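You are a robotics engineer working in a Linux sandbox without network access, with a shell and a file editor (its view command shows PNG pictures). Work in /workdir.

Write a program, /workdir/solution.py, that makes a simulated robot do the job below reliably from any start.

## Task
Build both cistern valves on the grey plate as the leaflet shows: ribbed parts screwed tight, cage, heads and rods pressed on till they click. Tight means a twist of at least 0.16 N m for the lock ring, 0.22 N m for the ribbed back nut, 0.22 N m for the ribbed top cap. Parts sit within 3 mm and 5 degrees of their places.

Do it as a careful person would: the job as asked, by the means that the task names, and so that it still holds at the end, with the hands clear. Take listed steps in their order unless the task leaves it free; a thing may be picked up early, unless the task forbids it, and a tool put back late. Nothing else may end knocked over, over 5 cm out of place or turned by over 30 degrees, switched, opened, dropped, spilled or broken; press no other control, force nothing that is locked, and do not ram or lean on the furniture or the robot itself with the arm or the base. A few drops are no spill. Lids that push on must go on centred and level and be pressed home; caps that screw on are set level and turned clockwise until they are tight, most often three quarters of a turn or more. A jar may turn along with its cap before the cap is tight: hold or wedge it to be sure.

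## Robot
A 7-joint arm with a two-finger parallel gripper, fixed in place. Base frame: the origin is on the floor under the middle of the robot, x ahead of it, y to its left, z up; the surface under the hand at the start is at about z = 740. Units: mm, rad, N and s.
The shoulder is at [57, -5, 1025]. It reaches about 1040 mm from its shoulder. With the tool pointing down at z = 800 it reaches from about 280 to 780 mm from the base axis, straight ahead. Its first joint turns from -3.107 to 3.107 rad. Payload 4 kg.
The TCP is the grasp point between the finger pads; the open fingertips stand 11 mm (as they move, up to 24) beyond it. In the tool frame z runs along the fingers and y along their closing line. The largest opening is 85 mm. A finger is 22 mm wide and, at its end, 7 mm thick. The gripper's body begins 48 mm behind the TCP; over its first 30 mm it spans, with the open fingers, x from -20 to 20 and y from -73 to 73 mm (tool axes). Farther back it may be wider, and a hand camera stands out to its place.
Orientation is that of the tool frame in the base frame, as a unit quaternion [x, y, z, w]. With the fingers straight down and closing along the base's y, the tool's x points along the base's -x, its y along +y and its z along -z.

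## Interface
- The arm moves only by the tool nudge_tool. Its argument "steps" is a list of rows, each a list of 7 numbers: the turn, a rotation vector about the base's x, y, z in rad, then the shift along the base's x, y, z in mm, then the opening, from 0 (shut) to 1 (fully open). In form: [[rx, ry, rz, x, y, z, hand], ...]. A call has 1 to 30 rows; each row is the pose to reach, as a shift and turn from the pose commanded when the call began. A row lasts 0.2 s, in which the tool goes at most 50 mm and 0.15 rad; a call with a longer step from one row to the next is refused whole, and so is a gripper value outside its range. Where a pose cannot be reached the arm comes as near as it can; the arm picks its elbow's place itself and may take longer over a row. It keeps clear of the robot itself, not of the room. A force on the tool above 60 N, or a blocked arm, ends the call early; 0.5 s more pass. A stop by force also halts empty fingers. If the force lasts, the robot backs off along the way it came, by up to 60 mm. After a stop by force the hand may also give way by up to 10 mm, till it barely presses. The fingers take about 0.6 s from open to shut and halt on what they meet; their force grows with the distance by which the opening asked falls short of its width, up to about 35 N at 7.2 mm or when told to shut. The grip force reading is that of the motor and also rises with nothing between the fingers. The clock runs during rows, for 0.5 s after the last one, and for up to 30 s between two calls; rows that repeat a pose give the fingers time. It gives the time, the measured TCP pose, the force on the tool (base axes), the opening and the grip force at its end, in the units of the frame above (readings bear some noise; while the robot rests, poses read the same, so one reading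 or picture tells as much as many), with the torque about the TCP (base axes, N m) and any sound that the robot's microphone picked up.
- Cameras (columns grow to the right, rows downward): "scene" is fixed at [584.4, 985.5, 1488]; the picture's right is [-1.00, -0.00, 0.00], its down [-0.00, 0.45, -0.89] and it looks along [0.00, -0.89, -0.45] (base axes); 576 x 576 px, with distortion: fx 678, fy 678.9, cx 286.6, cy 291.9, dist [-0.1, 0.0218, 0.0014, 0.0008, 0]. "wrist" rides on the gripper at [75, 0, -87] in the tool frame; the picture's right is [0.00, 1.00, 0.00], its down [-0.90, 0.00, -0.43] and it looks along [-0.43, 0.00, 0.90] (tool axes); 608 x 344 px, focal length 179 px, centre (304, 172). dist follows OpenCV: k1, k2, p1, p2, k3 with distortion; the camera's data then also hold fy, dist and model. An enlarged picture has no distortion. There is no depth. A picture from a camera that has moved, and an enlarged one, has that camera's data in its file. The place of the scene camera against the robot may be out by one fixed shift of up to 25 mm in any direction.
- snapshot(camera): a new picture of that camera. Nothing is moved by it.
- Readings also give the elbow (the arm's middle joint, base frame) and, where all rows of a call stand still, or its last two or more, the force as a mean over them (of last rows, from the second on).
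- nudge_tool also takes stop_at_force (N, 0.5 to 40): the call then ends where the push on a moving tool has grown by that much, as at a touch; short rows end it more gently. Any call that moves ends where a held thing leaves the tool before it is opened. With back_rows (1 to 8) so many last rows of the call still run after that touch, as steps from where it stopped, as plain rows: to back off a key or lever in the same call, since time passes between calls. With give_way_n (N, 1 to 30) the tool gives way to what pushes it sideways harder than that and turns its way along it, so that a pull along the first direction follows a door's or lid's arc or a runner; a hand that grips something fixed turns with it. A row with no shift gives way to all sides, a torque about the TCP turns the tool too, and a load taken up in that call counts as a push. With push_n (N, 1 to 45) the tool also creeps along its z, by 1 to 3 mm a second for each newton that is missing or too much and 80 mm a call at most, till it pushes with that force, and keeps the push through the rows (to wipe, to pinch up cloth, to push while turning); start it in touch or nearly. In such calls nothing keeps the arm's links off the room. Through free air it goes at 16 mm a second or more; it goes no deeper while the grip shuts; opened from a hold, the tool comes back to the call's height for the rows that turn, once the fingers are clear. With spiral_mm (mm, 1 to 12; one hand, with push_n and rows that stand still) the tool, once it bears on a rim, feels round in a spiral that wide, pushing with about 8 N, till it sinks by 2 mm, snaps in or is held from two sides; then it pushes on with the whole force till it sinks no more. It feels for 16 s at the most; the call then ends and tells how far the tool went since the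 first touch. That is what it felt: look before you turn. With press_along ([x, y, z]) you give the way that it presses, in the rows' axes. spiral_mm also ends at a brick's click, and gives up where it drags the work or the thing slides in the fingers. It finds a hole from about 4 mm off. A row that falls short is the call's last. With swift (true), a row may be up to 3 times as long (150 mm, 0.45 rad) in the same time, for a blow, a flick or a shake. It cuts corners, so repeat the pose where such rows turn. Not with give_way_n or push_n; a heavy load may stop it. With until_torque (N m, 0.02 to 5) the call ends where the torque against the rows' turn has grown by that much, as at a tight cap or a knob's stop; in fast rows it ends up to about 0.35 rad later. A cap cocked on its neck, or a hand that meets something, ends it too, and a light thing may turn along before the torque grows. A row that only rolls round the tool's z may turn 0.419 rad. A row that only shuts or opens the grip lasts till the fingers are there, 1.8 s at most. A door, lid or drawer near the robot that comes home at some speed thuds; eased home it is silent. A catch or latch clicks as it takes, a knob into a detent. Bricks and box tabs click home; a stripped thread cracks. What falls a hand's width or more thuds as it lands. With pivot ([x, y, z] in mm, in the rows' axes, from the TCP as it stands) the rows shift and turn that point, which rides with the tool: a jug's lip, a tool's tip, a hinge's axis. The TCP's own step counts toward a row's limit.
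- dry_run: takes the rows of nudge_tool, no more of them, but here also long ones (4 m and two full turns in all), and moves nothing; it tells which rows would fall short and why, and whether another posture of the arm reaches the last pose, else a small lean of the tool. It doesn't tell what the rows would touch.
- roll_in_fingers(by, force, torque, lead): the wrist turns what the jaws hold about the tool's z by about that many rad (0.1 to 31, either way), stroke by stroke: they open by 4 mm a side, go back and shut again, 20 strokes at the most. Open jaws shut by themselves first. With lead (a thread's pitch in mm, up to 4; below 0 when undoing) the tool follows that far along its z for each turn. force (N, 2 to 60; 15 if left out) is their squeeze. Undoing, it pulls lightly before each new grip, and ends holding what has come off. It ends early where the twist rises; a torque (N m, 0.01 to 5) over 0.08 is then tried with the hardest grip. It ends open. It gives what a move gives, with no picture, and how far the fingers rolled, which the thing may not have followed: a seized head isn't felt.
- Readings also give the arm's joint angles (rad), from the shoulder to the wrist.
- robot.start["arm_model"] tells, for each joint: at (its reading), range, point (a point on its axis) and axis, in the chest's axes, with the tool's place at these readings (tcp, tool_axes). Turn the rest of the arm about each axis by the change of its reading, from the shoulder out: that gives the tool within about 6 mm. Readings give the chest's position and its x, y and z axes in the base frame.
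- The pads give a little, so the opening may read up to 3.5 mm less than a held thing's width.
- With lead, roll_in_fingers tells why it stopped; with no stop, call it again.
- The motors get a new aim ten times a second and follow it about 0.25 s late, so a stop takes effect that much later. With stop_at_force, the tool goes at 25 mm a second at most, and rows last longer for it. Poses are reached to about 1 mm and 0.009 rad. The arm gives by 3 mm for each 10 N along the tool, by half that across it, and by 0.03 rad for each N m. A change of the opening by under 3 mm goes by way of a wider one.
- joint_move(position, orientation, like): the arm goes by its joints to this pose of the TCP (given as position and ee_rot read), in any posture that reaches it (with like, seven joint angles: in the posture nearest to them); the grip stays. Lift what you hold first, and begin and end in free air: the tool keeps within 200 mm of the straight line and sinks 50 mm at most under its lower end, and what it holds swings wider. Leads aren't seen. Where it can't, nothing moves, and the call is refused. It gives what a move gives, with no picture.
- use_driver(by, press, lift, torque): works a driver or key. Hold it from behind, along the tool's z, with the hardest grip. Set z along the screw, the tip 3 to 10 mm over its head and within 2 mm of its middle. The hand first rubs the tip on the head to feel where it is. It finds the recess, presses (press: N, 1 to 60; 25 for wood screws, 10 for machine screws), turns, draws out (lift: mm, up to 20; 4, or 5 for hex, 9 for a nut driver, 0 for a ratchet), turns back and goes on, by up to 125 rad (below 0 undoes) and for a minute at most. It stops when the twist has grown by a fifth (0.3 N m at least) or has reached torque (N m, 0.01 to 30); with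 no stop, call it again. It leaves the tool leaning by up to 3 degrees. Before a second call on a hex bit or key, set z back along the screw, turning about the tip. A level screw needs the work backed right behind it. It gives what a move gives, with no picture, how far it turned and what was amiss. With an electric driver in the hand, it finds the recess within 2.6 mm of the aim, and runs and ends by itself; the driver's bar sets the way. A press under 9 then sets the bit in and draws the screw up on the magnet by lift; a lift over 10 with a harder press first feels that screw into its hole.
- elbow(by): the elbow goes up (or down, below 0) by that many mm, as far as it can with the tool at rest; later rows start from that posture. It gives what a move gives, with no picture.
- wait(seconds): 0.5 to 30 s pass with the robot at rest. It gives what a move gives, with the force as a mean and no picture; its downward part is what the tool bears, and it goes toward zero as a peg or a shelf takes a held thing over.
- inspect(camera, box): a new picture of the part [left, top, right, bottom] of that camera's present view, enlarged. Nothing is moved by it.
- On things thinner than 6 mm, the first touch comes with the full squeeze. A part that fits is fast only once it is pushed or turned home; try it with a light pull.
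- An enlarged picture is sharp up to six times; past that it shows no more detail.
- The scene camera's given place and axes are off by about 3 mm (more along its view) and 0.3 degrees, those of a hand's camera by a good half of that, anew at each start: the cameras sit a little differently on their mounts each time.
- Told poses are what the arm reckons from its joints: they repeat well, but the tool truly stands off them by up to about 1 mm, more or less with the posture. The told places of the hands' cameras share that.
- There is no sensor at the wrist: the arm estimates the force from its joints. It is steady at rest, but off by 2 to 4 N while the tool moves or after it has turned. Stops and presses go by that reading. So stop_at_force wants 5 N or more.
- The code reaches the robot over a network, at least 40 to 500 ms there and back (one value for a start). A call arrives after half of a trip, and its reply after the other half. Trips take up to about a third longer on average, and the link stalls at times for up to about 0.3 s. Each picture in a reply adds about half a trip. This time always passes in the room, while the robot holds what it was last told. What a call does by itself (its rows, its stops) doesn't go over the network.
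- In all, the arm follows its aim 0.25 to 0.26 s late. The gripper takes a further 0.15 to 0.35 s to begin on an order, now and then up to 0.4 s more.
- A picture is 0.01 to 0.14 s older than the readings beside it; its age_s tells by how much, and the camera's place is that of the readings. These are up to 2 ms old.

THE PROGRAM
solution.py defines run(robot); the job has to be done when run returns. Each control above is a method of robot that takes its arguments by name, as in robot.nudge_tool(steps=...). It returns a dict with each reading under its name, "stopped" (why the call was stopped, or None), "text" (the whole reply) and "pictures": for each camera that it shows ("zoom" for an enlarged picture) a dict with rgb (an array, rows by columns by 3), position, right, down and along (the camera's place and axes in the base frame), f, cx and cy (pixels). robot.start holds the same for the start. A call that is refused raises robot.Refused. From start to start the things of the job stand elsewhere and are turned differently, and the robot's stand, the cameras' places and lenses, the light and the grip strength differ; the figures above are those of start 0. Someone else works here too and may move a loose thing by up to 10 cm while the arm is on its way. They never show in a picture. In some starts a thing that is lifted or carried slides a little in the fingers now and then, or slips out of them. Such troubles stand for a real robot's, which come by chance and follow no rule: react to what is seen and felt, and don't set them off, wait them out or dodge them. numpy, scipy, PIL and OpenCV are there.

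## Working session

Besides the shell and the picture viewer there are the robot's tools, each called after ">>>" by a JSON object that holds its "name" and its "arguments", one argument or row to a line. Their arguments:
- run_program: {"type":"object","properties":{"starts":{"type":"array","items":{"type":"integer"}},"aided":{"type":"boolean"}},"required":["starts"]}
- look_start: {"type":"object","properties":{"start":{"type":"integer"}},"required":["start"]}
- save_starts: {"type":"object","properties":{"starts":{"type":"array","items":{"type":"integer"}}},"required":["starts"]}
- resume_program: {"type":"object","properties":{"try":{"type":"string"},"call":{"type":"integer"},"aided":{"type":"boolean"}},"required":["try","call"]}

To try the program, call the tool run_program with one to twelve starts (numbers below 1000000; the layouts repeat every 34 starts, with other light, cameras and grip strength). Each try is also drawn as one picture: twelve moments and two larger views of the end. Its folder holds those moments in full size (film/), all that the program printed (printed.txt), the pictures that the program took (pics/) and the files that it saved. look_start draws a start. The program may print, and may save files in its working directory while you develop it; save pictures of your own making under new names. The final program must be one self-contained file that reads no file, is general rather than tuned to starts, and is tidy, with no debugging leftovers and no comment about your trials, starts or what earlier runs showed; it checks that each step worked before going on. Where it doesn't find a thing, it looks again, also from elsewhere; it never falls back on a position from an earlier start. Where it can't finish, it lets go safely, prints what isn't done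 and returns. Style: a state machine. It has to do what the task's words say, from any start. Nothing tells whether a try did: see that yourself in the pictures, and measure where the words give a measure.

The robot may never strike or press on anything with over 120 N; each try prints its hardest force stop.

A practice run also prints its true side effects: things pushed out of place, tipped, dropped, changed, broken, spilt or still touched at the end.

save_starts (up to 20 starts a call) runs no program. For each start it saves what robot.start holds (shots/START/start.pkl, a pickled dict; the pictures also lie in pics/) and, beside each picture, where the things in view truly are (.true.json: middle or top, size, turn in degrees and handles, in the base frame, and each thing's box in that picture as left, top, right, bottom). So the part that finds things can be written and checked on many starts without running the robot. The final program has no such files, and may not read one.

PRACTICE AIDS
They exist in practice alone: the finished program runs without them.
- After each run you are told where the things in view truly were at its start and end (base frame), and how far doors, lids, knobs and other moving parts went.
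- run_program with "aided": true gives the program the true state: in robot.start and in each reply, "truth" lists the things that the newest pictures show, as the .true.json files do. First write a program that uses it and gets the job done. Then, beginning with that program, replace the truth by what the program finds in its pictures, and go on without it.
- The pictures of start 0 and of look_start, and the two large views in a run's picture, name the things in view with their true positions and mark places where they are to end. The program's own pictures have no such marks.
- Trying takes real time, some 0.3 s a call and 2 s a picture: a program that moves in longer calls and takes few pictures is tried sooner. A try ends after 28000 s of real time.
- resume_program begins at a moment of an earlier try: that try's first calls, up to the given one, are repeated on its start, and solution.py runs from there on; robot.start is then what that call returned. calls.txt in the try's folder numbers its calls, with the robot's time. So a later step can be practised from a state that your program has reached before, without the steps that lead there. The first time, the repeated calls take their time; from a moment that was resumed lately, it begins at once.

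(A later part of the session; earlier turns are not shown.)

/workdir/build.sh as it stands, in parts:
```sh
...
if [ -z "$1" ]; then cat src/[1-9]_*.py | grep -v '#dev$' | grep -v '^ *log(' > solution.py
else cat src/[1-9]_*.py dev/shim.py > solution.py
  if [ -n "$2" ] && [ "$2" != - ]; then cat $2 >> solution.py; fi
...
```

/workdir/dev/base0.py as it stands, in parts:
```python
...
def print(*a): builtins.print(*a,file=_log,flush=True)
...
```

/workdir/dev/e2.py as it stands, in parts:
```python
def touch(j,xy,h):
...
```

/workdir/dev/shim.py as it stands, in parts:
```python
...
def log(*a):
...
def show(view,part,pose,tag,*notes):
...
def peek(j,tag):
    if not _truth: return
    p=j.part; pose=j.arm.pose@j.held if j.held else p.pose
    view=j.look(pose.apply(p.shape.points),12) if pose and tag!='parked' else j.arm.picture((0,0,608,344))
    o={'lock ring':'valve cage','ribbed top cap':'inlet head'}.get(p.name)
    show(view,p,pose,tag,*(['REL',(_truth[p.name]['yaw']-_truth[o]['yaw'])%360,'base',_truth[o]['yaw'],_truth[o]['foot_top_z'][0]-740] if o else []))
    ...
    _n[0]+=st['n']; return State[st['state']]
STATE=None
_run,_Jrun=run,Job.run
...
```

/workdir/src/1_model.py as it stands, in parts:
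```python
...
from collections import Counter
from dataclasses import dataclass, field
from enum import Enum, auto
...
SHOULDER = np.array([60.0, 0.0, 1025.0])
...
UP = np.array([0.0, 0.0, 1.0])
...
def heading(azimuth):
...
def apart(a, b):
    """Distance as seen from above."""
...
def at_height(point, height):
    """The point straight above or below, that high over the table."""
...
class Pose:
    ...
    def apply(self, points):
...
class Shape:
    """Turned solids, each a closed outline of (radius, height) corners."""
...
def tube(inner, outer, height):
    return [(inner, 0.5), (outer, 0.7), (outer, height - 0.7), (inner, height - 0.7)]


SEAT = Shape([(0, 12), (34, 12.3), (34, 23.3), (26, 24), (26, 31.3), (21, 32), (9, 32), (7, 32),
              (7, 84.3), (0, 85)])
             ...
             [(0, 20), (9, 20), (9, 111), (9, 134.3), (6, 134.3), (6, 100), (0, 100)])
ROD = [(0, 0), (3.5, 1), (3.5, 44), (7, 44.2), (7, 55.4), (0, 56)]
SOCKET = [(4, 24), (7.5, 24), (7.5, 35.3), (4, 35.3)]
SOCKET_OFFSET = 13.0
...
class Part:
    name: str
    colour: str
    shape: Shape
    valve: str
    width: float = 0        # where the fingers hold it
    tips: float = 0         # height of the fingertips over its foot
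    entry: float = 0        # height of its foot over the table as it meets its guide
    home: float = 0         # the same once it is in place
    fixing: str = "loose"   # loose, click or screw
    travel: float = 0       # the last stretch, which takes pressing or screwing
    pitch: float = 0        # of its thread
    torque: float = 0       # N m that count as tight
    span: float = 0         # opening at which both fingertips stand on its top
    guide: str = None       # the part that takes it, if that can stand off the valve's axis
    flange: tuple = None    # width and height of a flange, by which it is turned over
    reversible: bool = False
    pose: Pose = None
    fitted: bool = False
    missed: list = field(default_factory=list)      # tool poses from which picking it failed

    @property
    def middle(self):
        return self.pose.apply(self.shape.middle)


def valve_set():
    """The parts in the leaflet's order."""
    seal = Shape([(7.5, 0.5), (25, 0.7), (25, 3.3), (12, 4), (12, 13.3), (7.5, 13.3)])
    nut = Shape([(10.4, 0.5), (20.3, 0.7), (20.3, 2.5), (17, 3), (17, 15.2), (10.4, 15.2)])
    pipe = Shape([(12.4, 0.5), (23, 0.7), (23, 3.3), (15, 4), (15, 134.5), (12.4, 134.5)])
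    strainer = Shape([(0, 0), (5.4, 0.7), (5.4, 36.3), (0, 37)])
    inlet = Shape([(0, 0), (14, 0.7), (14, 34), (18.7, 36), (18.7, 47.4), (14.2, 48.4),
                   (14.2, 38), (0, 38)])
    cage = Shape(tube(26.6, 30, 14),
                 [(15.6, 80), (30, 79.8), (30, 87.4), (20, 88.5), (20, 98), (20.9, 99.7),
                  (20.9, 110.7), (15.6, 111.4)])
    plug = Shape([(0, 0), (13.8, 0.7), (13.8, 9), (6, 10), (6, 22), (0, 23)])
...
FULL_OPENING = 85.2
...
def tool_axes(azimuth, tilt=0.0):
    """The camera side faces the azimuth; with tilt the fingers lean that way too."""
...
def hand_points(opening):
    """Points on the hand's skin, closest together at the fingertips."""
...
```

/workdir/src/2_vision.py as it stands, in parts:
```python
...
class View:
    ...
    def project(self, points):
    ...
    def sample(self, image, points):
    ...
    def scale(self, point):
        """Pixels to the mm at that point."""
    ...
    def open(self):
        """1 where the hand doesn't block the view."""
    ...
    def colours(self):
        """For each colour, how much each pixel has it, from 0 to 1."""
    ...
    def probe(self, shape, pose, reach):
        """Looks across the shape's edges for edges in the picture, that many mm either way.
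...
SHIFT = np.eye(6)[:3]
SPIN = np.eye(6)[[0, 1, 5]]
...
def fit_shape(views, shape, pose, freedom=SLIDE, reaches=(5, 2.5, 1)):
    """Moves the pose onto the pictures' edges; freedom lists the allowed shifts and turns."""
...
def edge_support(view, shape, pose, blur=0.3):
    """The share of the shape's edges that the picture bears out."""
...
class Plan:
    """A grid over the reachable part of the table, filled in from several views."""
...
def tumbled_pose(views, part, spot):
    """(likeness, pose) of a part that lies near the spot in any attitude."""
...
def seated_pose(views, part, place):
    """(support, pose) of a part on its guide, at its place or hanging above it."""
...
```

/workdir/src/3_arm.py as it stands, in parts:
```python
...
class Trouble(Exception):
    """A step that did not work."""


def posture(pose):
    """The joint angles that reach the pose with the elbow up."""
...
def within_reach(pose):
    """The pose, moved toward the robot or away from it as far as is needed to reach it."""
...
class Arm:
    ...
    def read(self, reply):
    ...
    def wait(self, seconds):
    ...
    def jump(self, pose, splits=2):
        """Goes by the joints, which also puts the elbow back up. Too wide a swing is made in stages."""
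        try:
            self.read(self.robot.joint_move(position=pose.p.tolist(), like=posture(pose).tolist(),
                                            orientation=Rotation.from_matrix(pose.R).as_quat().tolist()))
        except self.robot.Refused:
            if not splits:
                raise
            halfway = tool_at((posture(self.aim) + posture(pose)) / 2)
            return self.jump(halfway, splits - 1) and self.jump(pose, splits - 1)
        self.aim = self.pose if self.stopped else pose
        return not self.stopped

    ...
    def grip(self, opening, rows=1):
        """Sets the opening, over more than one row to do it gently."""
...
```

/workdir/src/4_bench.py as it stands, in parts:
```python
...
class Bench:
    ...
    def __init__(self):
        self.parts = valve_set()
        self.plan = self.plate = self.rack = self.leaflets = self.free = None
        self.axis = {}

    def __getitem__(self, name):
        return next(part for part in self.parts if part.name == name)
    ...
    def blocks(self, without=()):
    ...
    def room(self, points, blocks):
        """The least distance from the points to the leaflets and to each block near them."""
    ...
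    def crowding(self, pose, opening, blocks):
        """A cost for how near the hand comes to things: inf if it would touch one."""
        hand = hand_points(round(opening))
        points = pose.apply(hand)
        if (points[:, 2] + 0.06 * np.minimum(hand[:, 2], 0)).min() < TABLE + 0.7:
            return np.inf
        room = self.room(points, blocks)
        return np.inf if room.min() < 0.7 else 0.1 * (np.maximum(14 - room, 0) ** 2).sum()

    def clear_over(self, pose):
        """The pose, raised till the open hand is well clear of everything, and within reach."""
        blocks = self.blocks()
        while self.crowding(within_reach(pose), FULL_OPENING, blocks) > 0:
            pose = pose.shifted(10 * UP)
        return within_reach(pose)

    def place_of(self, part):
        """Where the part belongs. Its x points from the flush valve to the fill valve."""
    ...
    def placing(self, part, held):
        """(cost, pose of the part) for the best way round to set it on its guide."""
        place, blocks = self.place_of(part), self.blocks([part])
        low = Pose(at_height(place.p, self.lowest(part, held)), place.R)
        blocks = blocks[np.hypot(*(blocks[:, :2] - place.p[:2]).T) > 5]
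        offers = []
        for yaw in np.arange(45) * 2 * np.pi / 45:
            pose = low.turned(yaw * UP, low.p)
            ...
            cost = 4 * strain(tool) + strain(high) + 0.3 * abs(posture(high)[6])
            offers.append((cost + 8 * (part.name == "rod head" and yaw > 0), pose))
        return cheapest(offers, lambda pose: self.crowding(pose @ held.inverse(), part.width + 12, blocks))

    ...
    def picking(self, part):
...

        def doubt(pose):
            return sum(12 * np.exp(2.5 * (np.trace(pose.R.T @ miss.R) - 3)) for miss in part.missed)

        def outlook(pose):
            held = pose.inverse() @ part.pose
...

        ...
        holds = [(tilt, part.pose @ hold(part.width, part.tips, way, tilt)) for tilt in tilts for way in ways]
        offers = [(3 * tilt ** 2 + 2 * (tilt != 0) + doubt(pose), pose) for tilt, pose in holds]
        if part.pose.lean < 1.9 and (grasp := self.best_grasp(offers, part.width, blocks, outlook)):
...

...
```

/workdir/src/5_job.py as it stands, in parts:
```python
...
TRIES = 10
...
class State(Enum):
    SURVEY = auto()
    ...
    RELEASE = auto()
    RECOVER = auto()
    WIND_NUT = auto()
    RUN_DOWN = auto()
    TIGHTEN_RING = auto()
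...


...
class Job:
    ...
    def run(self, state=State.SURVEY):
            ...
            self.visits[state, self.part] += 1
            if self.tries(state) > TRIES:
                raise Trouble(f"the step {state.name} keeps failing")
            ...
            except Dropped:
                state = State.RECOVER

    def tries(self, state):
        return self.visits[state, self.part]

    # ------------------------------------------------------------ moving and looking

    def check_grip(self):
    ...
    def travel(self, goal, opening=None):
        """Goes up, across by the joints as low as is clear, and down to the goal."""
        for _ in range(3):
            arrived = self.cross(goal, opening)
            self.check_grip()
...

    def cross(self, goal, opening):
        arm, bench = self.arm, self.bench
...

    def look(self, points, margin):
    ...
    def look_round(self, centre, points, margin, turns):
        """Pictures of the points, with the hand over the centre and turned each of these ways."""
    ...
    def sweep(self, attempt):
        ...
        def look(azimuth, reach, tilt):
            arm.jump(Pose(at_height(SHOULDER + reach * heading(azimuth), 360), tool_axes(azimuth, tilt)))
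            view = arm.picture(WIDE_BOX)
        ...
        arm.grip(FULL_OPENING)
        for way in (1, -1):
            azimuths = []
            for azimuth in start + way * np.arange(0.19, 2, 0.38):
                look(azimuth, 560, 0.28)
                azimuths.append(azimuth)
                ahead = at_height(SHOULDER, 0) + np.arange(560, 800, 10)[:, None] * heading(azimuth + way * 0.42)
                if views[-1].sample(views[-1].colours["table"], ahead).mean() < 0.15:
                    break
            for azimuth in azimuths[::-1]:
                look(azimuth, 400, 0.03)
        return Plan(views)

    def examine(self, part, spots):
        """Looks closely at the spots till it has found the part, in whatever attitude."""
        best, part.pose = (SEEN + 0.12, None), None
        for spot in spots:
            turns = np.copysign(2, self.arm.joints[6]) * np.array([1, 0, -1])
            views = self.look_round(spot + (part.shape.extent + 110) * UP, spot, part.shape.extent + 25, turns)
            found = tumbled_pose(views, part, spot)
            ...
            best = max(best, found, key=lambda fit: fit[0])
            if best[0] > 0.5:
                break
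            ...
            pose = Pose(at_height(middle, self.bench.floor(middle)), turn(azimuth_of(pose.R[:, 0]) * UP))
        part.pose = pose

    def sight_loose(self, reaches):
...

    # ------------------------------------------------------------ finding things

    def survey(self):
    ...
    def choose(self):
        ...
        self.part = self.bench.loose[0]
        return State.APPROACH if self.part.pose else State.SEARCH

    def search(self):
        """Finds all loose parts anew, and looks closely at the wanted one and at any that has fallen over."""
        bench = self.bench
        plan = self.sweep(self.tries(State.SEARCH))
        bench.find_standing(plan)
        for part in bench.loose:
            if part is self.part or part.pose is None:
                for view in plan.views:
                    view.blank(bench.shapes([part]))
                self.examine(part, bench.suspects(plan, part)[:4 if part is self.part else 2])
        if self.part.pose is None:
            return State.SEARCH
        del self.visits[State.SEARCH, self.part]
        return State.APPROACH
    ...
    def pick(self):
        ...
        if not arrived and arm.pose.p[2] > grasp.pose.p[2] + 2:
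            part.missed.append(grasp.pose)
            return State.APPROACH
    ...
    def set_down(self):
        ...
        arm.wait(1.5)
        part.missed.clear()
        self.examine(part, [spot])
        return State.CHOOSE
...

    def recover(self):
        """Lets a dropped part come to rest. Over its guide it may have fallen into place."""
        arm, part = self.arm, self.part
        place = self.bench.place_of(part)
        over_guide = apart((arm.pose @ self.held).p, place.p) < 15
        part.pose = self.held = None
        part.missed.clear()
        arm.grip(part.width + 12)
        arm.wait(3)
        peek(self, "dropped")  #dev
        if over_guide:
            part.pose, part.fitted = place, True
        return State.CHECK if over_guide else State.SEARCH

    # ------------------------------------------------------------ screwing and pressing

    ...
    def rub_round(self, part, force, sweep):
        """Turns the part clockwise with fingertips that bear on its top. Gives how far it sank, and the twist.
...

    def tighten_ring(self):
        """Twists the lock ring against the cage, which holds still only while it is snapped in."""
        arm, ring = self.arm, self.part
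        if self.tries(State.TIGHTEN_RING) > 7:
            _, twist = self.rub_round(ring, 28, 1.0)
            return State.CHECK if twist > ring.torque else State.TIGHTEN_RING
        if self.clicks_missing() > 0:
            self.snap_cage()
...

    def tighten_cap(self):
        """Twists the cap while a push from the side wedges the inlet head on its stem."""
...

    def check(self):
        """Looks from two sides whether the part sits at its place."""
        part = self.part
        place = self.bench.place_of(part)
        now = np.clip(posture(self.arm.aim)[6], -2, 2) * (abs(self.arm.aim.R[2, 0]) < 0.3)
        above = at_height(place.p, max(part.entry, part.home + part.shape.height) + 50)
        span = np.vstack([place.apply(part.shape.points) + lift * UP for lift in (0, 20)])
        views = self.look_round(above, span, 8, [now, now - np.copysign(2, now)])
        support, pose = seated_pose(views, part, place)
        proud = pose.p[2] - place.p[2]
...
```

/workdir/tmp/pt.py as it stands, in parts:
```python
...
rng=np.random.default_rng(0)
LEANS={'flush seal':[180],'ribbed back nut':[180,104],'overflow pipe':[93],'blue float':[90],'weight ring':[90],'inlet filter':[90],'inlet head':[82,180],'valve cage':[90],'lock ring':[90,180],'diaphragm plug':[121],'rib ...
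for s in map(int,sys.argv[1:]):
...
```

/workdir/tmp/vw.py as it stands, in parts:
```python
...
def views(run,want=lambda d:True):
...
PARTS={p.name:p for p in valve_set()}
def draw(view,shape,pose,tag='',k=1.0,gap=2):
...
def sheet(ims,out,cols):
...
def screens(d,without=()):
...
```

View /workdir/tmp/m.jpg

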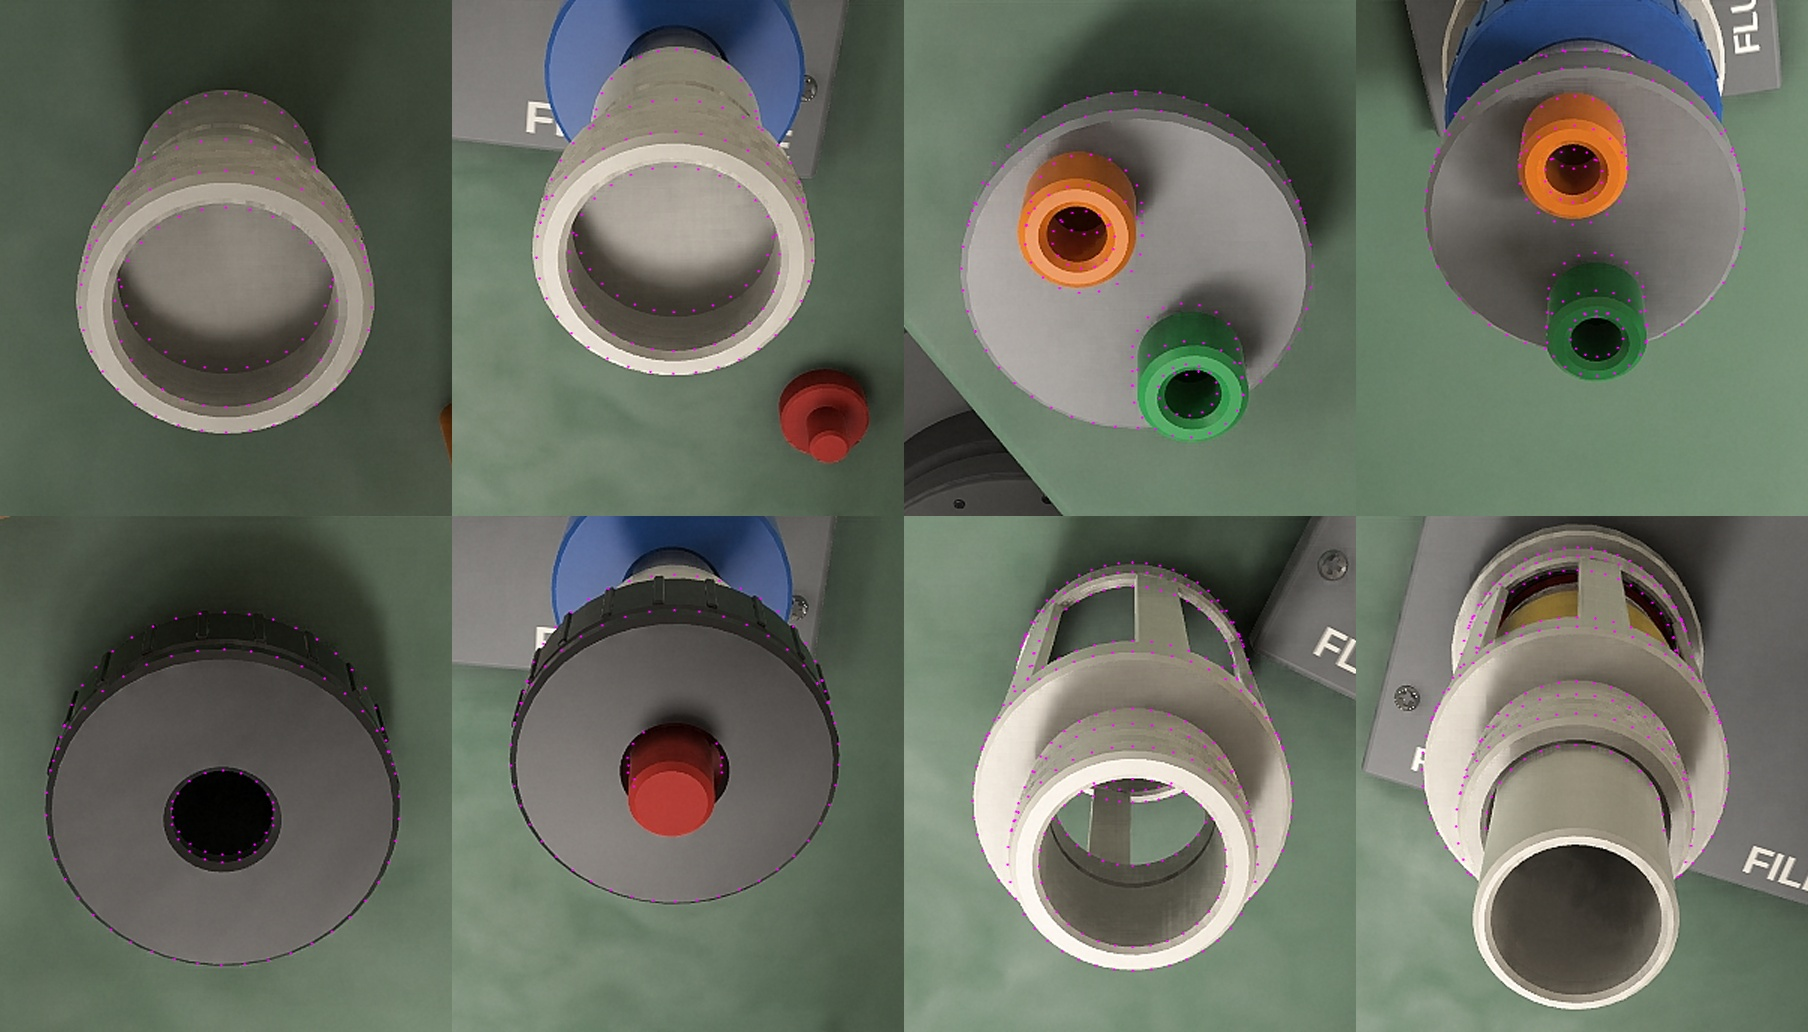

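```bash
cd /workdir/tmp && cat > sh.py <<'EOF'
from vw import *
INIT={
'inlet head':[[(0,0),(14,0.8),(14,33),(18.7,35),(18.7,47),(17.6,48),(15.2,48),(14.2,47),(14.2,39),(0,39)]],
'valve cage':[[(26.6,0.5),(30,0.7),(30,13.3),(26.6,13.3)],[(15.6,80),(30,80.5),(30,87.4),(20,88.2),(20.9,99.7),(20.9,110.7),(19.6,112),(16.8,112),(15.6,110.8)]],
'ribbed top cap':[[(19.2,0.5),(24,0.7),(24,16),(23,17),(7.8,17),(6.8,16),(7,14),(19.2,14)]],
'rod head':[[(0,0),(19.7,0.7),(19.7,15),(24.5,15.5),(24.5,23),(23.5,24),(0,24)],[(4,24),(7.2,24),(7.2,35),(6.2,36),(4.8,36),(3.8,35)]],
'ribbed back nut':[[(10.4,0.5),(20.3,0.7),(20.3,2.5),(17,3),(17,15.2),(16,16),(11.3,16),(10.4,15.2)]],
'lock ring':[[(21.5,0.5),(26,0.7),(26,18),(25,19),(16.6,19),(15.6,18),(15.6,16),(21.5,16)]],
'diaphragm plug':[[(0,0),(13.8,0.7),(13.8,9),(12.8,10),(6,10),(6,22),(5,23),(0,23)]],
'green push rod':[[(0,0),(3.5,1),(3.5,44),(7,44.8),(7,55),(6,56),(0,56)]],
'inlet filter':[[(0,0),(5.4,0.7),(5.4,36),(4.5,37),(0,37)]],
}
def mk(o,off=13.0):
    return Shape(o[0],o[1],o[1],offsets=(0,off,-off)) if name=='rod head' else Shape(*o)
for name in sys.argv[1:]:
    G=[]
    for run in ('028_start6','028_start4','028_start10'):
        D=views(run,lambda d:d['tag'] in('check','loose') and d['name']==name)
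        for tag in('loose','check'):
            g=[d for d in D if d['tag']==tag][-2:]
            if len(g)==2:
                for d in g: d['view'].screens=[s for s in screens(d,[name]) if apart(s[1].p,d['pose'].p)<20]
                G.append([[d['view'] for d in g],g[-1]['pose']])
    o=[np.array(x,float) for x in INIT[name]]
    def score(sh):
        t=0
        for vs,pose in G:
            for v in vs:
                f=v.probe(sh,pose,0.5)
                if f: t+=(f[3]*np.exp(-.5*(f[2]/max(.25*v.scale(pose.p),1))**2)).max(1).sum()
        return t
    old=PARTS[name].shape; s0=[np.mean([edge_support(v,old,p) for v in vs]) for vs,p in G]; p0=[p.p for _,p in G]
    for it,step in enumerate((.6,.3,.2,.1)):
        sh=mk(o)
        for g in G: g[1]=fit_shape(g[0],sh,g[1],SPIN,(1.5,1))
        best=score(sh)
        for k in range(len(o)):
            for i in range(len(o[k])):
                if o[k][i,0]==0: continue
                for d in ((1,0),(-1,0),(0,1.5),(0,-1.5)):
                    t=[x.copy() for x in o]; t[k][i]+=step*np.array(d)
                    for j in (i-1,(i+1)%len(o[k])):
                        if t[k][j,0]==0 and t[k][j,1]>0: t[k][j,1]=t[k][i,1]
                    if t[k][i,1]<0: continue
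                    s=score(mk(t))
                    if s>best*1.002: best,o=s,t
    sh=mk(o)
    print(name,np.array(s0),'->',np.array([np.mean([edge_support(v,sh,p) for v in vs]) for vs,p in G]),'moved',np.array([apart(a,p.p) for a,(_,p) in zip(p0,G)]))
    for x in o: print('   ',[tuple(r) for r in x.round(1).tolist()],flush=True)
EOF
export OMP_NUM_THREADS=1; (python3 sh.py 'inlet head' 'valve cage' 'diaphragm plug' 'green push rod' 'inlet filter' > sh1.txt 2>&1 &) ; python3 sh.py 'ribbed top cap' 'rod head' 'ribbed back nut' 'lock ring' > sh2.txt 2>&1; sleep 45; cat sh1.txt sh2.txt
```

```text
inlet head [0.34 0.37 0.36 0.4  0.29 0.3 ] -> [0.59 0.6  0.63 0.56 0.53 0.37] moved [1.16 0.27 1.29 0.08 0.69 0.17]
    [(0.0, 0.0), (14.6, 0.1), (14.6, 33.0), (18.7, 33.6), (18.7, 47.6), (18.7, 47.6), (14.6, 47.6), (14.6, 47.4), (14.5, 38.7), (0.0, 38.7)]
valve cage [0.56 0.46 0.52 0.51 0.49 0.42] -> [0.64 0.49 0.58 0.53 0.53 0.46] moved [0.18 0.02 0.15 0.04 0.2  0.01]
    [(26.6, 1.4), (30.0, 1.6), (30.0, 13.3), (26.9, 12.4)]
    [(15.6, 79.1), (30.0, 79.4), (30.0, 87.0), (20.3, 88.6), (20.9, 98.8), (20.9, 109.8), (19.4, 112.4), (16.6, 112.3), (15.6, 111.1)]
diaphragm plug [0.61 0.58 0.69 0.61 0.6  0.45] -> [0.66 0.59 0.69 0.64 0.6  0.48] moved [0.16 0.07 0.13 0.04 0.17 0.07]
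    [(0.0, 0.0), (13.8, 1.2), (13.8, 9.3), (13.0, 10.8), (6.0, 10.0), (6.0, 22.2), (5.1, 23.3), (0.0, 23.3)]
green push rod [0.71 0.59 0.63 0.61] -> [0.78 0.68 0.7  0.66] moved [0.29 0.05 0.32 0.05]
    [(0.0, 0.0), (3.5, 1.0), (3.5, 44.0), (7.0, 43.2), (7.0, 55.2), (6.1, 56.3), (0.0, 56.3)]
inlet filter [0.55 0.73 0.73 0.74 0.57 0.58] -> [0.59 0.72 0.72 0.74 0.58 0.58] moved [0.2  0.04 0.1  0.06 0.15 0.02]
    [(0.0, 0.0), (5.4, 0.4), (5.4, 36.2), (4.5, 37.4), (0.0, 37.4)]
ribbed top cap [0.71 0.61 0.68 0.63 0.57 0.48] -> [0.76 0.6  0.72 0.61 0.65 0.51] moved [0.04 0.18 0.14 0.15 0.06 0.08]
    [(19.2, 0.5), (24.0, 0.7), (24.0, 16.3), (23.0, 17.3), (7.9, 17.3), (7.1, 15.8), (6.7, 14.9), (19.2, 14.0)]
rod head [0.46 0.4  0.42 0.44 0.41 0.33] -> [0.53 0.47 0.49 0.5  0.47 0.39] moved [0.05 0.11 0.12 0.02 0.01 0.06]
    [(0.0, 0.0), (20.6, 0.7), (19.7, 15.0), (24.5, 14.9), (24.5, 23.0), (23.5, 24.3), (0.0, 24.3)]
    [(3.4, 24.0), (7.2, 24.0), (7.2, 36.4), (5.8, 36.4), (5.8, 36.4), (4.1, 36.0)]
ribbed back nut [0.46 0.53 0.45 0.53 0.43 0.43] -> [0.73 0.55 0.7  0.56 0.6  0.47] moved [0.44 0.37 0.52 0.45 0.45 0.58]
    [(10.7, 0.5), (20.7, 1.9), (20.3, 3.7), (17.2, 2.1), (16.7, 16.1), (16.6, 16.0), (11.7, 16.0), (10.7, 14.8)]
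lock ring [0.57 0.58 0.58 0.58 0.51 0.45] -> [0.67 0.61 0.66 0.57 0.59 0.45] moved [0.06 0.02 0.22 0.05 0.22 0.08]
    [(21.5, 0.5), (26.0, 0.6), (26.0, 18.2), (25.3, 19.2), (16.4, 19.2), (15.7, 18.2), (15.9, 16.4), (21.5, 16.0)]
```

```bash
cd /workdir && python3 - <<'EOF'
p='src/1_model.py'; s=open(p).read()
i=s.index("    nut = Shape("); j=s.index("    return [\n        Part(")
s=s[:i]+'''    nut = Shape([(10.6, 0.5), (20.5, 1), (20.5, 3.2), (16.9, 3.5), (16.9, 15.8), (11.7, 16), (10.6, 14.8)])
    pipe = Shape([(12.4, 0.5), (23, 0.7), (23, 3.3), (15, 4), (15, 134.5), (12.4, 134.5)])
    strainer = Shape([(0, 0), (5.4, 0.7), (5.4, 36.3), (0, 37)])
    inlet = Shape([(0, 0), (14.3, 0.7), (14.3, 32), (18.7, 33), (18.7, 47.2), (17.5, 48.4), (15.6, 48.4),
                   (14.4, 47.2), (14.4, 39), (0, 39)])
    cage = Shape(tube(26.6, 30, 14),
                 [(15.6, 79.1), (30, 79.4), (30, 87), (20.3, 88.4), (20.9, 98.8), (20.9, 110.3), (19.4, 112.2),
                  (16.6, 112.2), (15.6, 111.1)])
    plug = Shape([(0, 0), (13.8, 1), (13.8, 9.2), (6, 10), (6, 22.2), (5.1, 23.2), (0, 23.2)])
    lock = Shape([(21.5, 0.5), (26, 0.7), (26, 18.2), (25.2, 19.1), (16.4, 19.1), (15.6, 18.2), (15.6, 16),
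                  (21.5, 16)])
    cap = Shape([(19.2, 0.5), (24, 0.7), (24, 16.2), (23, 17.2), (7.9, 17.2), (7, 16), (7, 14), (19.2, 14)])
    head = Shape([(0, 0), (20, 0.7), (20, 15), (24.5, 15), (24.5, 23), (23.5, 24.2), (0, 24.2)],
                 SOCKET, SOCKET, offsets=(0, SOCKET_OFFSET, -SOCKET_OFFSET))
'''+s[j:]
s=s.replace("ROD = [(0, 0), (3.5, 1), (3.5, 44), (7, 44.2), (7, 55.4), (0, 56)]","ROD = [(0, 0), (3.5, 1), (3.5, 43), (7, 43.4), (7, 55.2), (6.1, 56.2), (0, 56.2)]")
s=s.replace("SOCKET = [(4, 24), (7.5, 24), (7.5, 35.3), (4, 35.3)]","SOCKET = [(3.9, 24.2), (7.3, 24.2), (7.3, 36), (6.3, 37), (4.9, 37), (3.9, 36)]")
open(p,'w').write(s)
EOF
cd tmp && python3 - <<'EOF'
from vw import *
ims=[]
for run,tag in (('028_start6','loose'),('028_start4','check')):
    D=views(run,lambda d:d['tag']==tag and d['name'] in('inlet head','rod head','ribbed back nut'))
    for n in ('inlet head','rod head','ribbed back nut'):
        g=[d for d in D if d['name']==n][-2:]; sh=PARTS[n].shape
        for d in g: d['view'].screens=screens(d)
        vs=[d['view'] for d in g]; p=fit_shape(vs,sh,d['pose'],SPIN,(4,2,1)); q=fit_shape(vs,sh,p,SHIFT,(2,1))
        print(n,p.p-d['pose'].p,q.p-p.p,[round(edge_support(v,sh,p),2) for v in vs],p.p[:2]-d['truth'][n]['centre'][:2])
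        im=draw(d['view'],sh,p,'',2,3); c=(d['view'].project(p.apply(sh.middle))*2).astype(int); ims.append(im[60:-60,c[0]-260:c[0]+260])
sheet(ims,'m.jpg',3)
EOF
```

```text
inlet head [-0.64  1.03  0.  ] [ 0.42 -0.64  1.31] [0.58, 0.35] [-0.67 -0.12]
rod head [-0.07  0.01  0.  ] [0.27 0.06 0.54] [0.53, 0.48] [-0.7  0. ]
ribbed back nut [-0.09  0.55  0.  ] [ 0.05 -0.04  0.05] [0.61, 0.6] [-0.68 -0.32]
inlet head [0.03 0.05 0.  ] [ 0.2  -0.42  1.01] [0.55, 0.31] [-1.04 -0.65]
rod head [0.02 0.02 0.  ] [ 0.01  0.   -0.04] [0.46, 0.51] [-0.74 -0.66]
ribbed back nut [-0.27  0.26  0.  ] [-0.01 -0.   -0.03] [0.54, 0.55] [-0.77 -1.04]
```

View /workdir/tmp/m.jpg

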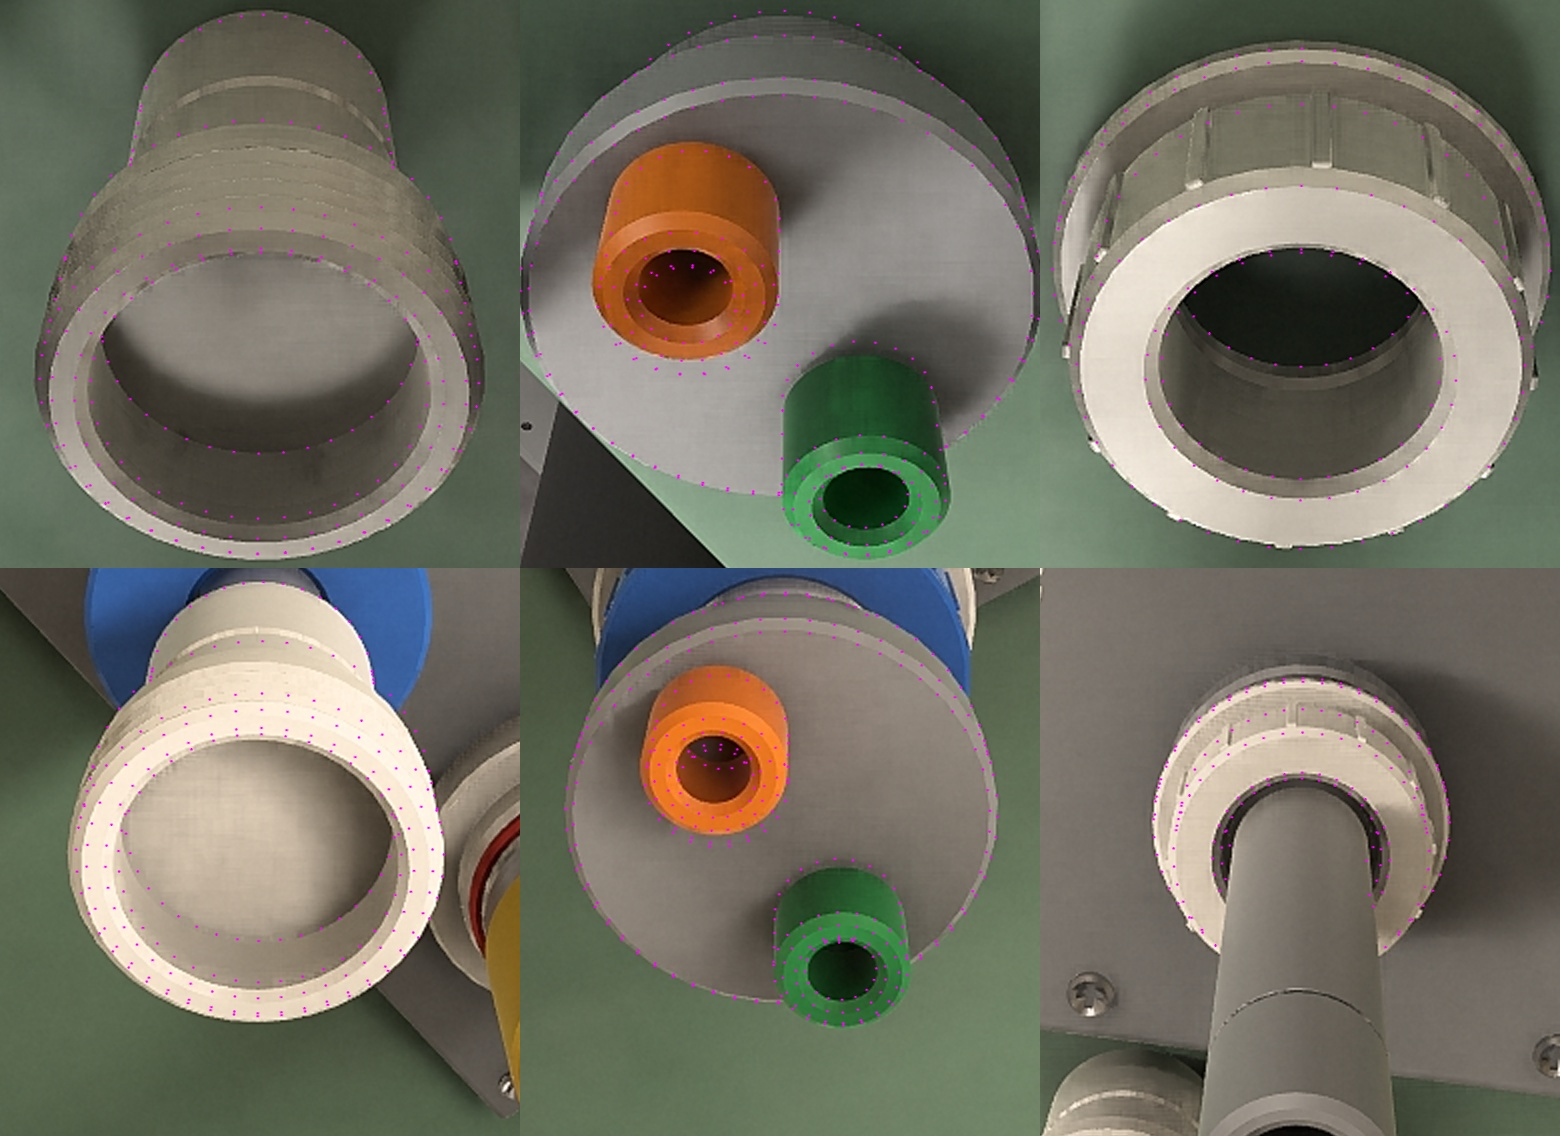

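```bash
cd /workdir/tmp && python3 - <<'EOF'
s=open('sh.py').read()
import re
s=re.sub(r"'inlet head':.*\n","'inlet head':[[(0,0),(14.3,0.8),(14.3,18),(13.6,19),(13.6,32),(18.7,33),(18.7,48.2),(17.5,49.5),(15.6,49.5),(14.4,48.2),(14.4,39.5),(0,39.5)]],\n",s,1)
s=s.replace("[(4,24),(7.2,24),(7.2,35),(6.2,36),(4.8,36),(3.8,35)]]","[(3.9,24),(7.2,24),(7.2,34),(6.2,35),(4.8,35),(3.9,34)],[(3.9,24),(7.2,24),(7.2,36),(6.2,37),(4.8,37),(3.9,36)]]").replace("Shape(o[0],o[1],o[1],","Shape(o[0],o[1],o[2],").replace("(.6,.3,.2,.1)","(.3,.3,.2,.1)")
open('sh.py','w').write(s)
EOF
export OMP_NUM_THREADS=1; (python3 sh.py 'inlet head'  > sh1.txt 2>&1 &) ; python3 sh.py 'rod head' > sh2.txt 2>&1; sleep 5; cat sh1.txt sh2.txt; cd ..; tmp/L 028_start4 73 82 200
```

```text
inlet head [0.23 0.42 0.24 0.43 0.24 0.27] -> [0.64 0.62 0.61 0.64 0.49 0.42] moved [0.73 0.14 0.81 0.38 0.19 0.31]
    [(0.0, 0.0), (14.3, 0.4), (14.3, 18.4), (14.2, 18.2), (13.6, 32.0), (18.4, 33.4), (18.6, 48.2), (17.6, 49.5), (15.5, 49.2), (14.5, 48.2), (14.4, 39.5), (0.0, 39.5)]
rod head [0.5  0.42 0.43 0.48 0.46 0.35] -> [0.55 0.47 0.47 0.5  0.43 0.39] moved [0.05 0.22 0.12 0.02 0.01 0.11]
    [(0.0, 0.0), (19.7, 1.2), (19.7, 15.0), (24.5, 15.0), (24.5, 23.0), (23.5, 24.3), (0.0, 24.3)]
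    [(3.9, 24.0), (7.2, 24.0), (7.2, 34.0), (6.5, 35.0), (4.8, 35.0), (4.5, 34.4)]
    [(3.9, 24.0), (7.2, 24.0), (7.2, 36.4), (6.2, 37.0), (5.1, 37.0), (3.9, 36.4)]
73 held flush seal 0.64 [0.81 0.53 0.  ] TRUE d [-1.  -0.4 -0.6] foot 105 yaw 76 tilt 1
74   > nudge {n:4,last:[0,-0,-0,-0.17,0.96,-13.0,0.0]} [387.8,-388.6,861.9] F [-0.6,-1.7,-0.4] T [0.08,-0.15,-0.16] w 23.70 40.60 q3,6,7 [0.04,0.93,0.07] t 146.30  
74 == INSERT flush seal 1 clicks 0 real 155
75   > nudge {saf:7,n:22,last:[0,0,0,0,0,-60.9,0.0]} [388.2,-389.4,851.9] F [0.6,0.2,1.6] T [0.05,0.09,0.29] w 23.70 40.10 q3,6,7 [0.02,0.91,0.06] t 148.10 STOP6 
75 insert foot 81.90 low 32
76   > nudge {saf:7,n:18,last:[0,0,0,0,0,-50.9,0.0]} [388.2,-389.3,851.8] F [-0.1,-0.2,0.2] T [0.12,0.08,-0.05] w 23.70 40.00 q3,6,7 [0.02,0.91,0.07] t 149.30 STOP3 
76 insert foot 81.80 low 32
77 blocked flush seal TRUE d [ 0.1  0.1 -0.6] foot 82 yaw 76 tilt 0
78   > nudge {n:5,last:[0,0,0,0,0,17.2,0.0]} [388.0,-389.2,869.2] F [0,0.3,-0.9] T [0.01,-0.03,-0.3] w 22.70 39.60 q3,6,7 [0.02,0.95,0.07] t 151.00  
78 == LINE_UP flush seal 2 clicks 0 real 162
79 held flush seal 0.63 [-0.04  0.3  -0.  ] TRUE d [-0.3 -0.  -0.2] foot 99 yaw 65 tilt 0
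80   > nudge {n:3,last:[-0,0,0,0.25,0.18,-6.75,0.0]} [388.8,-388.7,862.5] F [-0.4,0.8,-0.8] T [-0.03,-0.02,-0.15] w 22.70 40.40 q3,6,7 [0.02,0.93,0.06] t 152.30  
80 == INSERT flush seal 2 clicks 0 real 165
81   > nudge {saf:7,n:22,last:[0,0,0,0,0,-61.5,0.0]} [388.6,-388.8,801.8] F [-1.0,0.3,2.7] T [0.07,0.05,0.04] w 22.70 39.50 q3,6,7 [0.02,0.78,0.07] t 157.30  
81 insert foot 31.80 low 32
81 == RELEASE flush seal 1 clicks 0 real 171
82   > nudge {n:1,last:[0,0,0,0,0,0,0.42]} [388.6,-388.9,800.4] F [-0.52,-0.26,0.32] T [0.15,0.09,-0.02] w 35.80 0.00 q3,6,7 [0.02,0.78,0.07] t 158.30  
82 == CHECK flush seal 1 clicks 0 real 172<stdin>:3: DeprecationWarning: 'count' is passed as positional argument
```

```bash
cd /workdir && python3 - <<'EOF'
p='src/1_model.py'; s=open(p).read()
i=s.index("    inlet = Shape("); j=s.index("    cage = Shape(")
s=s[:i]+'''    inlet = Shape([(0, 0), (14.3, 0.5), (14.3, 18.3), (13.6, 32), (18.5, 33.4), (18.5, 48.2), (17.6, 49.4),
                   (15.5, 49.3), (14.4, 48.2), (14.4, 39.5), (0, 39.5)])
'''+s[j:]
s=s.replace("SOCKET = [(3.9, 24.2), (7.3, 24.2), (7.3, 36), (6.3, 37), (4.9, 37), (3.9, 36)]\n","")
s=s.replace("SOCKET, SOCKET, offsets","socket(35), socket(37), offsets")
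s=s.replace('''SEAT = Shape(''','''def socket(top):
    return [(3.9, 24.2), (7.2, 24.2), (7.2, top - 0.8), (6.3, top), (4.9, top), (3.9, top - 0.8)]


SEAT = Shape(''',1)
s=s.replace('''    missed: list = field(default_factory=list)      # tool poses from which picking it failed
''','')
open(p,'w').write(s)

p='src/3_arm.py'; s=open(p).read()
s=s.replace('''    """A step that did not work."""
''','''    """The job can't go on."""


class Hindered(Trouble):
    """The arm could not get to a pose."""
''')
s=s.replace('''        except self.robot.Refused:
            if not splits:
                raise
''','''        except self.robot.Refused as refusal:
            if not splits:
                raise Hindered("the arm finds no way") from refusal
''')
open(p,'w').write(s)

p='src/4_bench.py'; s=open(p).read()
s=s.replace('''        self.axis = {}
''','''        self.axis = {}
        self.missed = []        # tool poses that have failed
''')
s=s.replace('''        def doubt(pose):
            return sum(12 * np.exp(2.5 * (np.trace(pose.R.T @ miss.R) - 3)) for miss in part.missed)

''','').replace(" + doubt(pose)","")
s=s.replace('''        """A cost for how near the hand comes to things: inf if it would touch one."""''','''        """A cost for how near the hand comes to things, or to a pose that has failed: inf if it would touch."""''')
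s=s.replace('''        return np.inf if room.min() < 0.7 else 0.1 * (np.maximum(14 - room, 0) ** 2).sum()''','''        doubt = sum(15 * np.exp(2.5 * (np.trace(pose.R.T @ miss.R) - 3))
                    for miss in self.missed if apart(pose.p, miss.p) < 30)
        return np.inf if room.min() < 0.7 else doubt + 0.1 * (np.maximum(14 - room, 0) ** 2).sum()''')
s=s.replace('''        blocks = self.blocks()
        while self.crowding(within_reach(pose), FULL_OPENING, blocks) > 0:''','''        blocks, hand = self.blocks(), hand_points(round(FULL_OPENING))
        while self.room(within_reach(pose).apply(hand), blocks).min() < 18:''')
open(p,'w').write(s)

p='src/5_job.py'; s=open(p).read()
def swap(a,b,new):
    global s
    i=s.index(a); j=s.index(b,i); s=s[:i]+new+s[j:]
s=s.replace('''    RECOVER = auto()
''','''    RECOVER = auto()
    SEARCH_GUIDE = auto()
''')
s=s.replace('''            if self.tries(state) > TRIES:''','''            if self.tries(state) > (4 if state is State.SEARCH else TRIES):''')
s=s.replace('''                state = State.RECOVER

''','''                state = State.RECOVER
            except Hindered:
                log("HINDERED", traceback.format_exc(limit=3))
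                continue

''')
swap('''        for _ in range(3):
            arrived = self.cross''','    def cross(self','''        self.bench.missed.append(goal)
        for _ in range(3):
            arrived = self.cross(goal, opening)
            self.check_grip()
            if arrived:
                self.bench.missed.pop()
                return
        raise Hindered("something stops the arm on its way")

''')
s=s.replace("part.missed.append(","self.bench.missed.append(").replace("        part.missed.clear()\n","        self.bench.missed.clear()\n")
swap('''        for way in (1, -1):
            azimuths = []''','    def examine(','''        for way in (1, -1):
            azimuths = []
            with suppress(Hindered):
                for azimuth in start + way * np.arange(0.19, 2, 0.38):
                    look(azimuth, 560, 0.28)
                    azimuths.append(azimuth)
                    beyond = at_height(SHOULDER, 0) + np.arange(560, 800, 10)[:, None] * heading(azimuth + way * 0.42)
                    if views[-1].sample(views[-1].colours["table"], beyond).mean() < 0.15:
                        break
            for azimuth in azimuths[::-1]:
                with suppress(Hindered):
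                    look(azimuth, 400, 0.03)
        return Plan(views)

''')
s=s.replace("arm.jump(Pose(at_height(SHOULDER + reach * heading(azimuth), 360), tool_axes(azimuth, tilt)))","arm.jump(Pose(at_height(SHOULDER + reach * heading(azimuth), 360), tool_axes(azimuth, tilt)), 1)")
swap('''            views = self.look_round(spot + (part''','''            if best[0] > 0.5:''','''            with suppress(Hindered):
                views = self.look_round(spot + (part.shape.extent + 110) * UP, spot, part.shape.extent + 25, turns)
                found = tumbled_pose(views, part, spot)
                for view in views: show(view, part, found[1], "tumbled", spot, found[0], np.degrees(found[1].lean))  #dev
                best = max(best, found, key=lambda fit: fit[0])
''')
s=s.replace('''        if self.part.pose is None:
            return State.SEARCH
        del self''','''        if self.part.pose is None:
            return State.SEARCH_GUIDE
        del self''')
s=s.replace('''        return State.APPROACH

    # ------------------------------------------------------------ fetching''','''        return State.APPROACH

    def search_guide(self):
        """Looks whether the missing part has landed on its guide."""
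        support, pose = self.sight_seated()
        if support < (0.2 if self.tries(State.SEARCH) else 0.28):
            return State.SEARCH
        self.part.pose, self.part.fitted = pose, True
        return State.CHECK

    # ------------------------------------------------------------ fetching''')
swap('    def recover(self):','    # ------------------------------------------------------------ screwing','''    def recover(self):
        """Lets a dropped part come to rest."""
        arm, part = self.arm, self.part
        over_guide = apart((arm.pose @ self.held).p, self.bench.place_of(part).p) < 15
        part.pose = self.held = None
        self.bench.missed.clear()
        arm.grip(part.width + 12)
        arm.wait(3)
        peek(self, "dropped")  #dev
        return State.SEARCH_GUIDE if over_guide else State.SEARCH

''')
swap('    def check(self):','''        part.pose = pose
        if proud >''','''    def check(self):
        """Looks whether the part sits at its place, and sees to what is amiss."""
        part, place = self.part, self.bench.place_of(self.part)
        support, pose = self.sight_seated()
        proud = pose.p[2] - place.p[2]
        if support < 0.13:
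            part.pose, part.fitted = None, False
            return State.SEARCH
''')
s=s.replace('''    # ------------------------------------------------------------ finding things
''','''    def sight_seated(self):
        """(support, pose) of the part on its guide, as seen from two sides."""
        part, place = self.part, self.bench.place_of(self.part)
        now = np.clip(posture(self.arm.aim)[6], -2, 2) * (abs(self.arm.aim.R[2, 0]) < 0.3)
        above = at_height(place.p, max(part.entry, part.home + part.shape.height) + 50)
        span = np.vstack([place.apply(part.shape.points) + lift * UP for lift in (0, 20)])
        views = self.look_round(above, span, 8, [now, now - np.copysign(2, now)])
        support, pose = seated_pose(views, part, place)
        for view in views: show(view, part, pose, "check", support, pose.p - place.p)  #dev
        return support, pose

    # ------------------------------------------------------------ finding things
''')
swap('    def tighten_ring(self):','    def tighten_cap(self):','''    def tighten_ring(self):
        """Twists the lock ring under a heavy load, till the cage slips round on its seat."""
        ladder(self)  #dev
        _, twist = self.rub_round(self.part, 40, 0.9)
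        return State.CHECK if twist > self.part.torque else State.TIGHTEN_RING

''')
open(p,'w').write(s)
p='src/1_model.py'; s=open(p).read()
s=s.replace("from dataclasses","from contextlib import suppress\nfrom dataclasses")
open(p,'w').write(s)
p='dev/shim.py'; s=open(p).read()
s=s.replace("STATE=None","""def ladder(j):
    if _truth and j.tries(State.TIGHTEN_RING)==1:
        for f in (18,24,31): j.rub_round(j.part,f,0.6)
STATE=None""")
open(p,'w').write(s)
EOF
./build.sh dev; for s in 6 4 10; do tmp/S 028_start$s | grep ' held ' | sed -e 's/ held / /' -e 's/TRUE d//' -e 's/foot.*tilt/t/' | cut -c1-80 | paste - - | column -t -s$'\t' ; done
```

```text
bash: column: command not found
bash: column: command not found
bash: column: command not found
```

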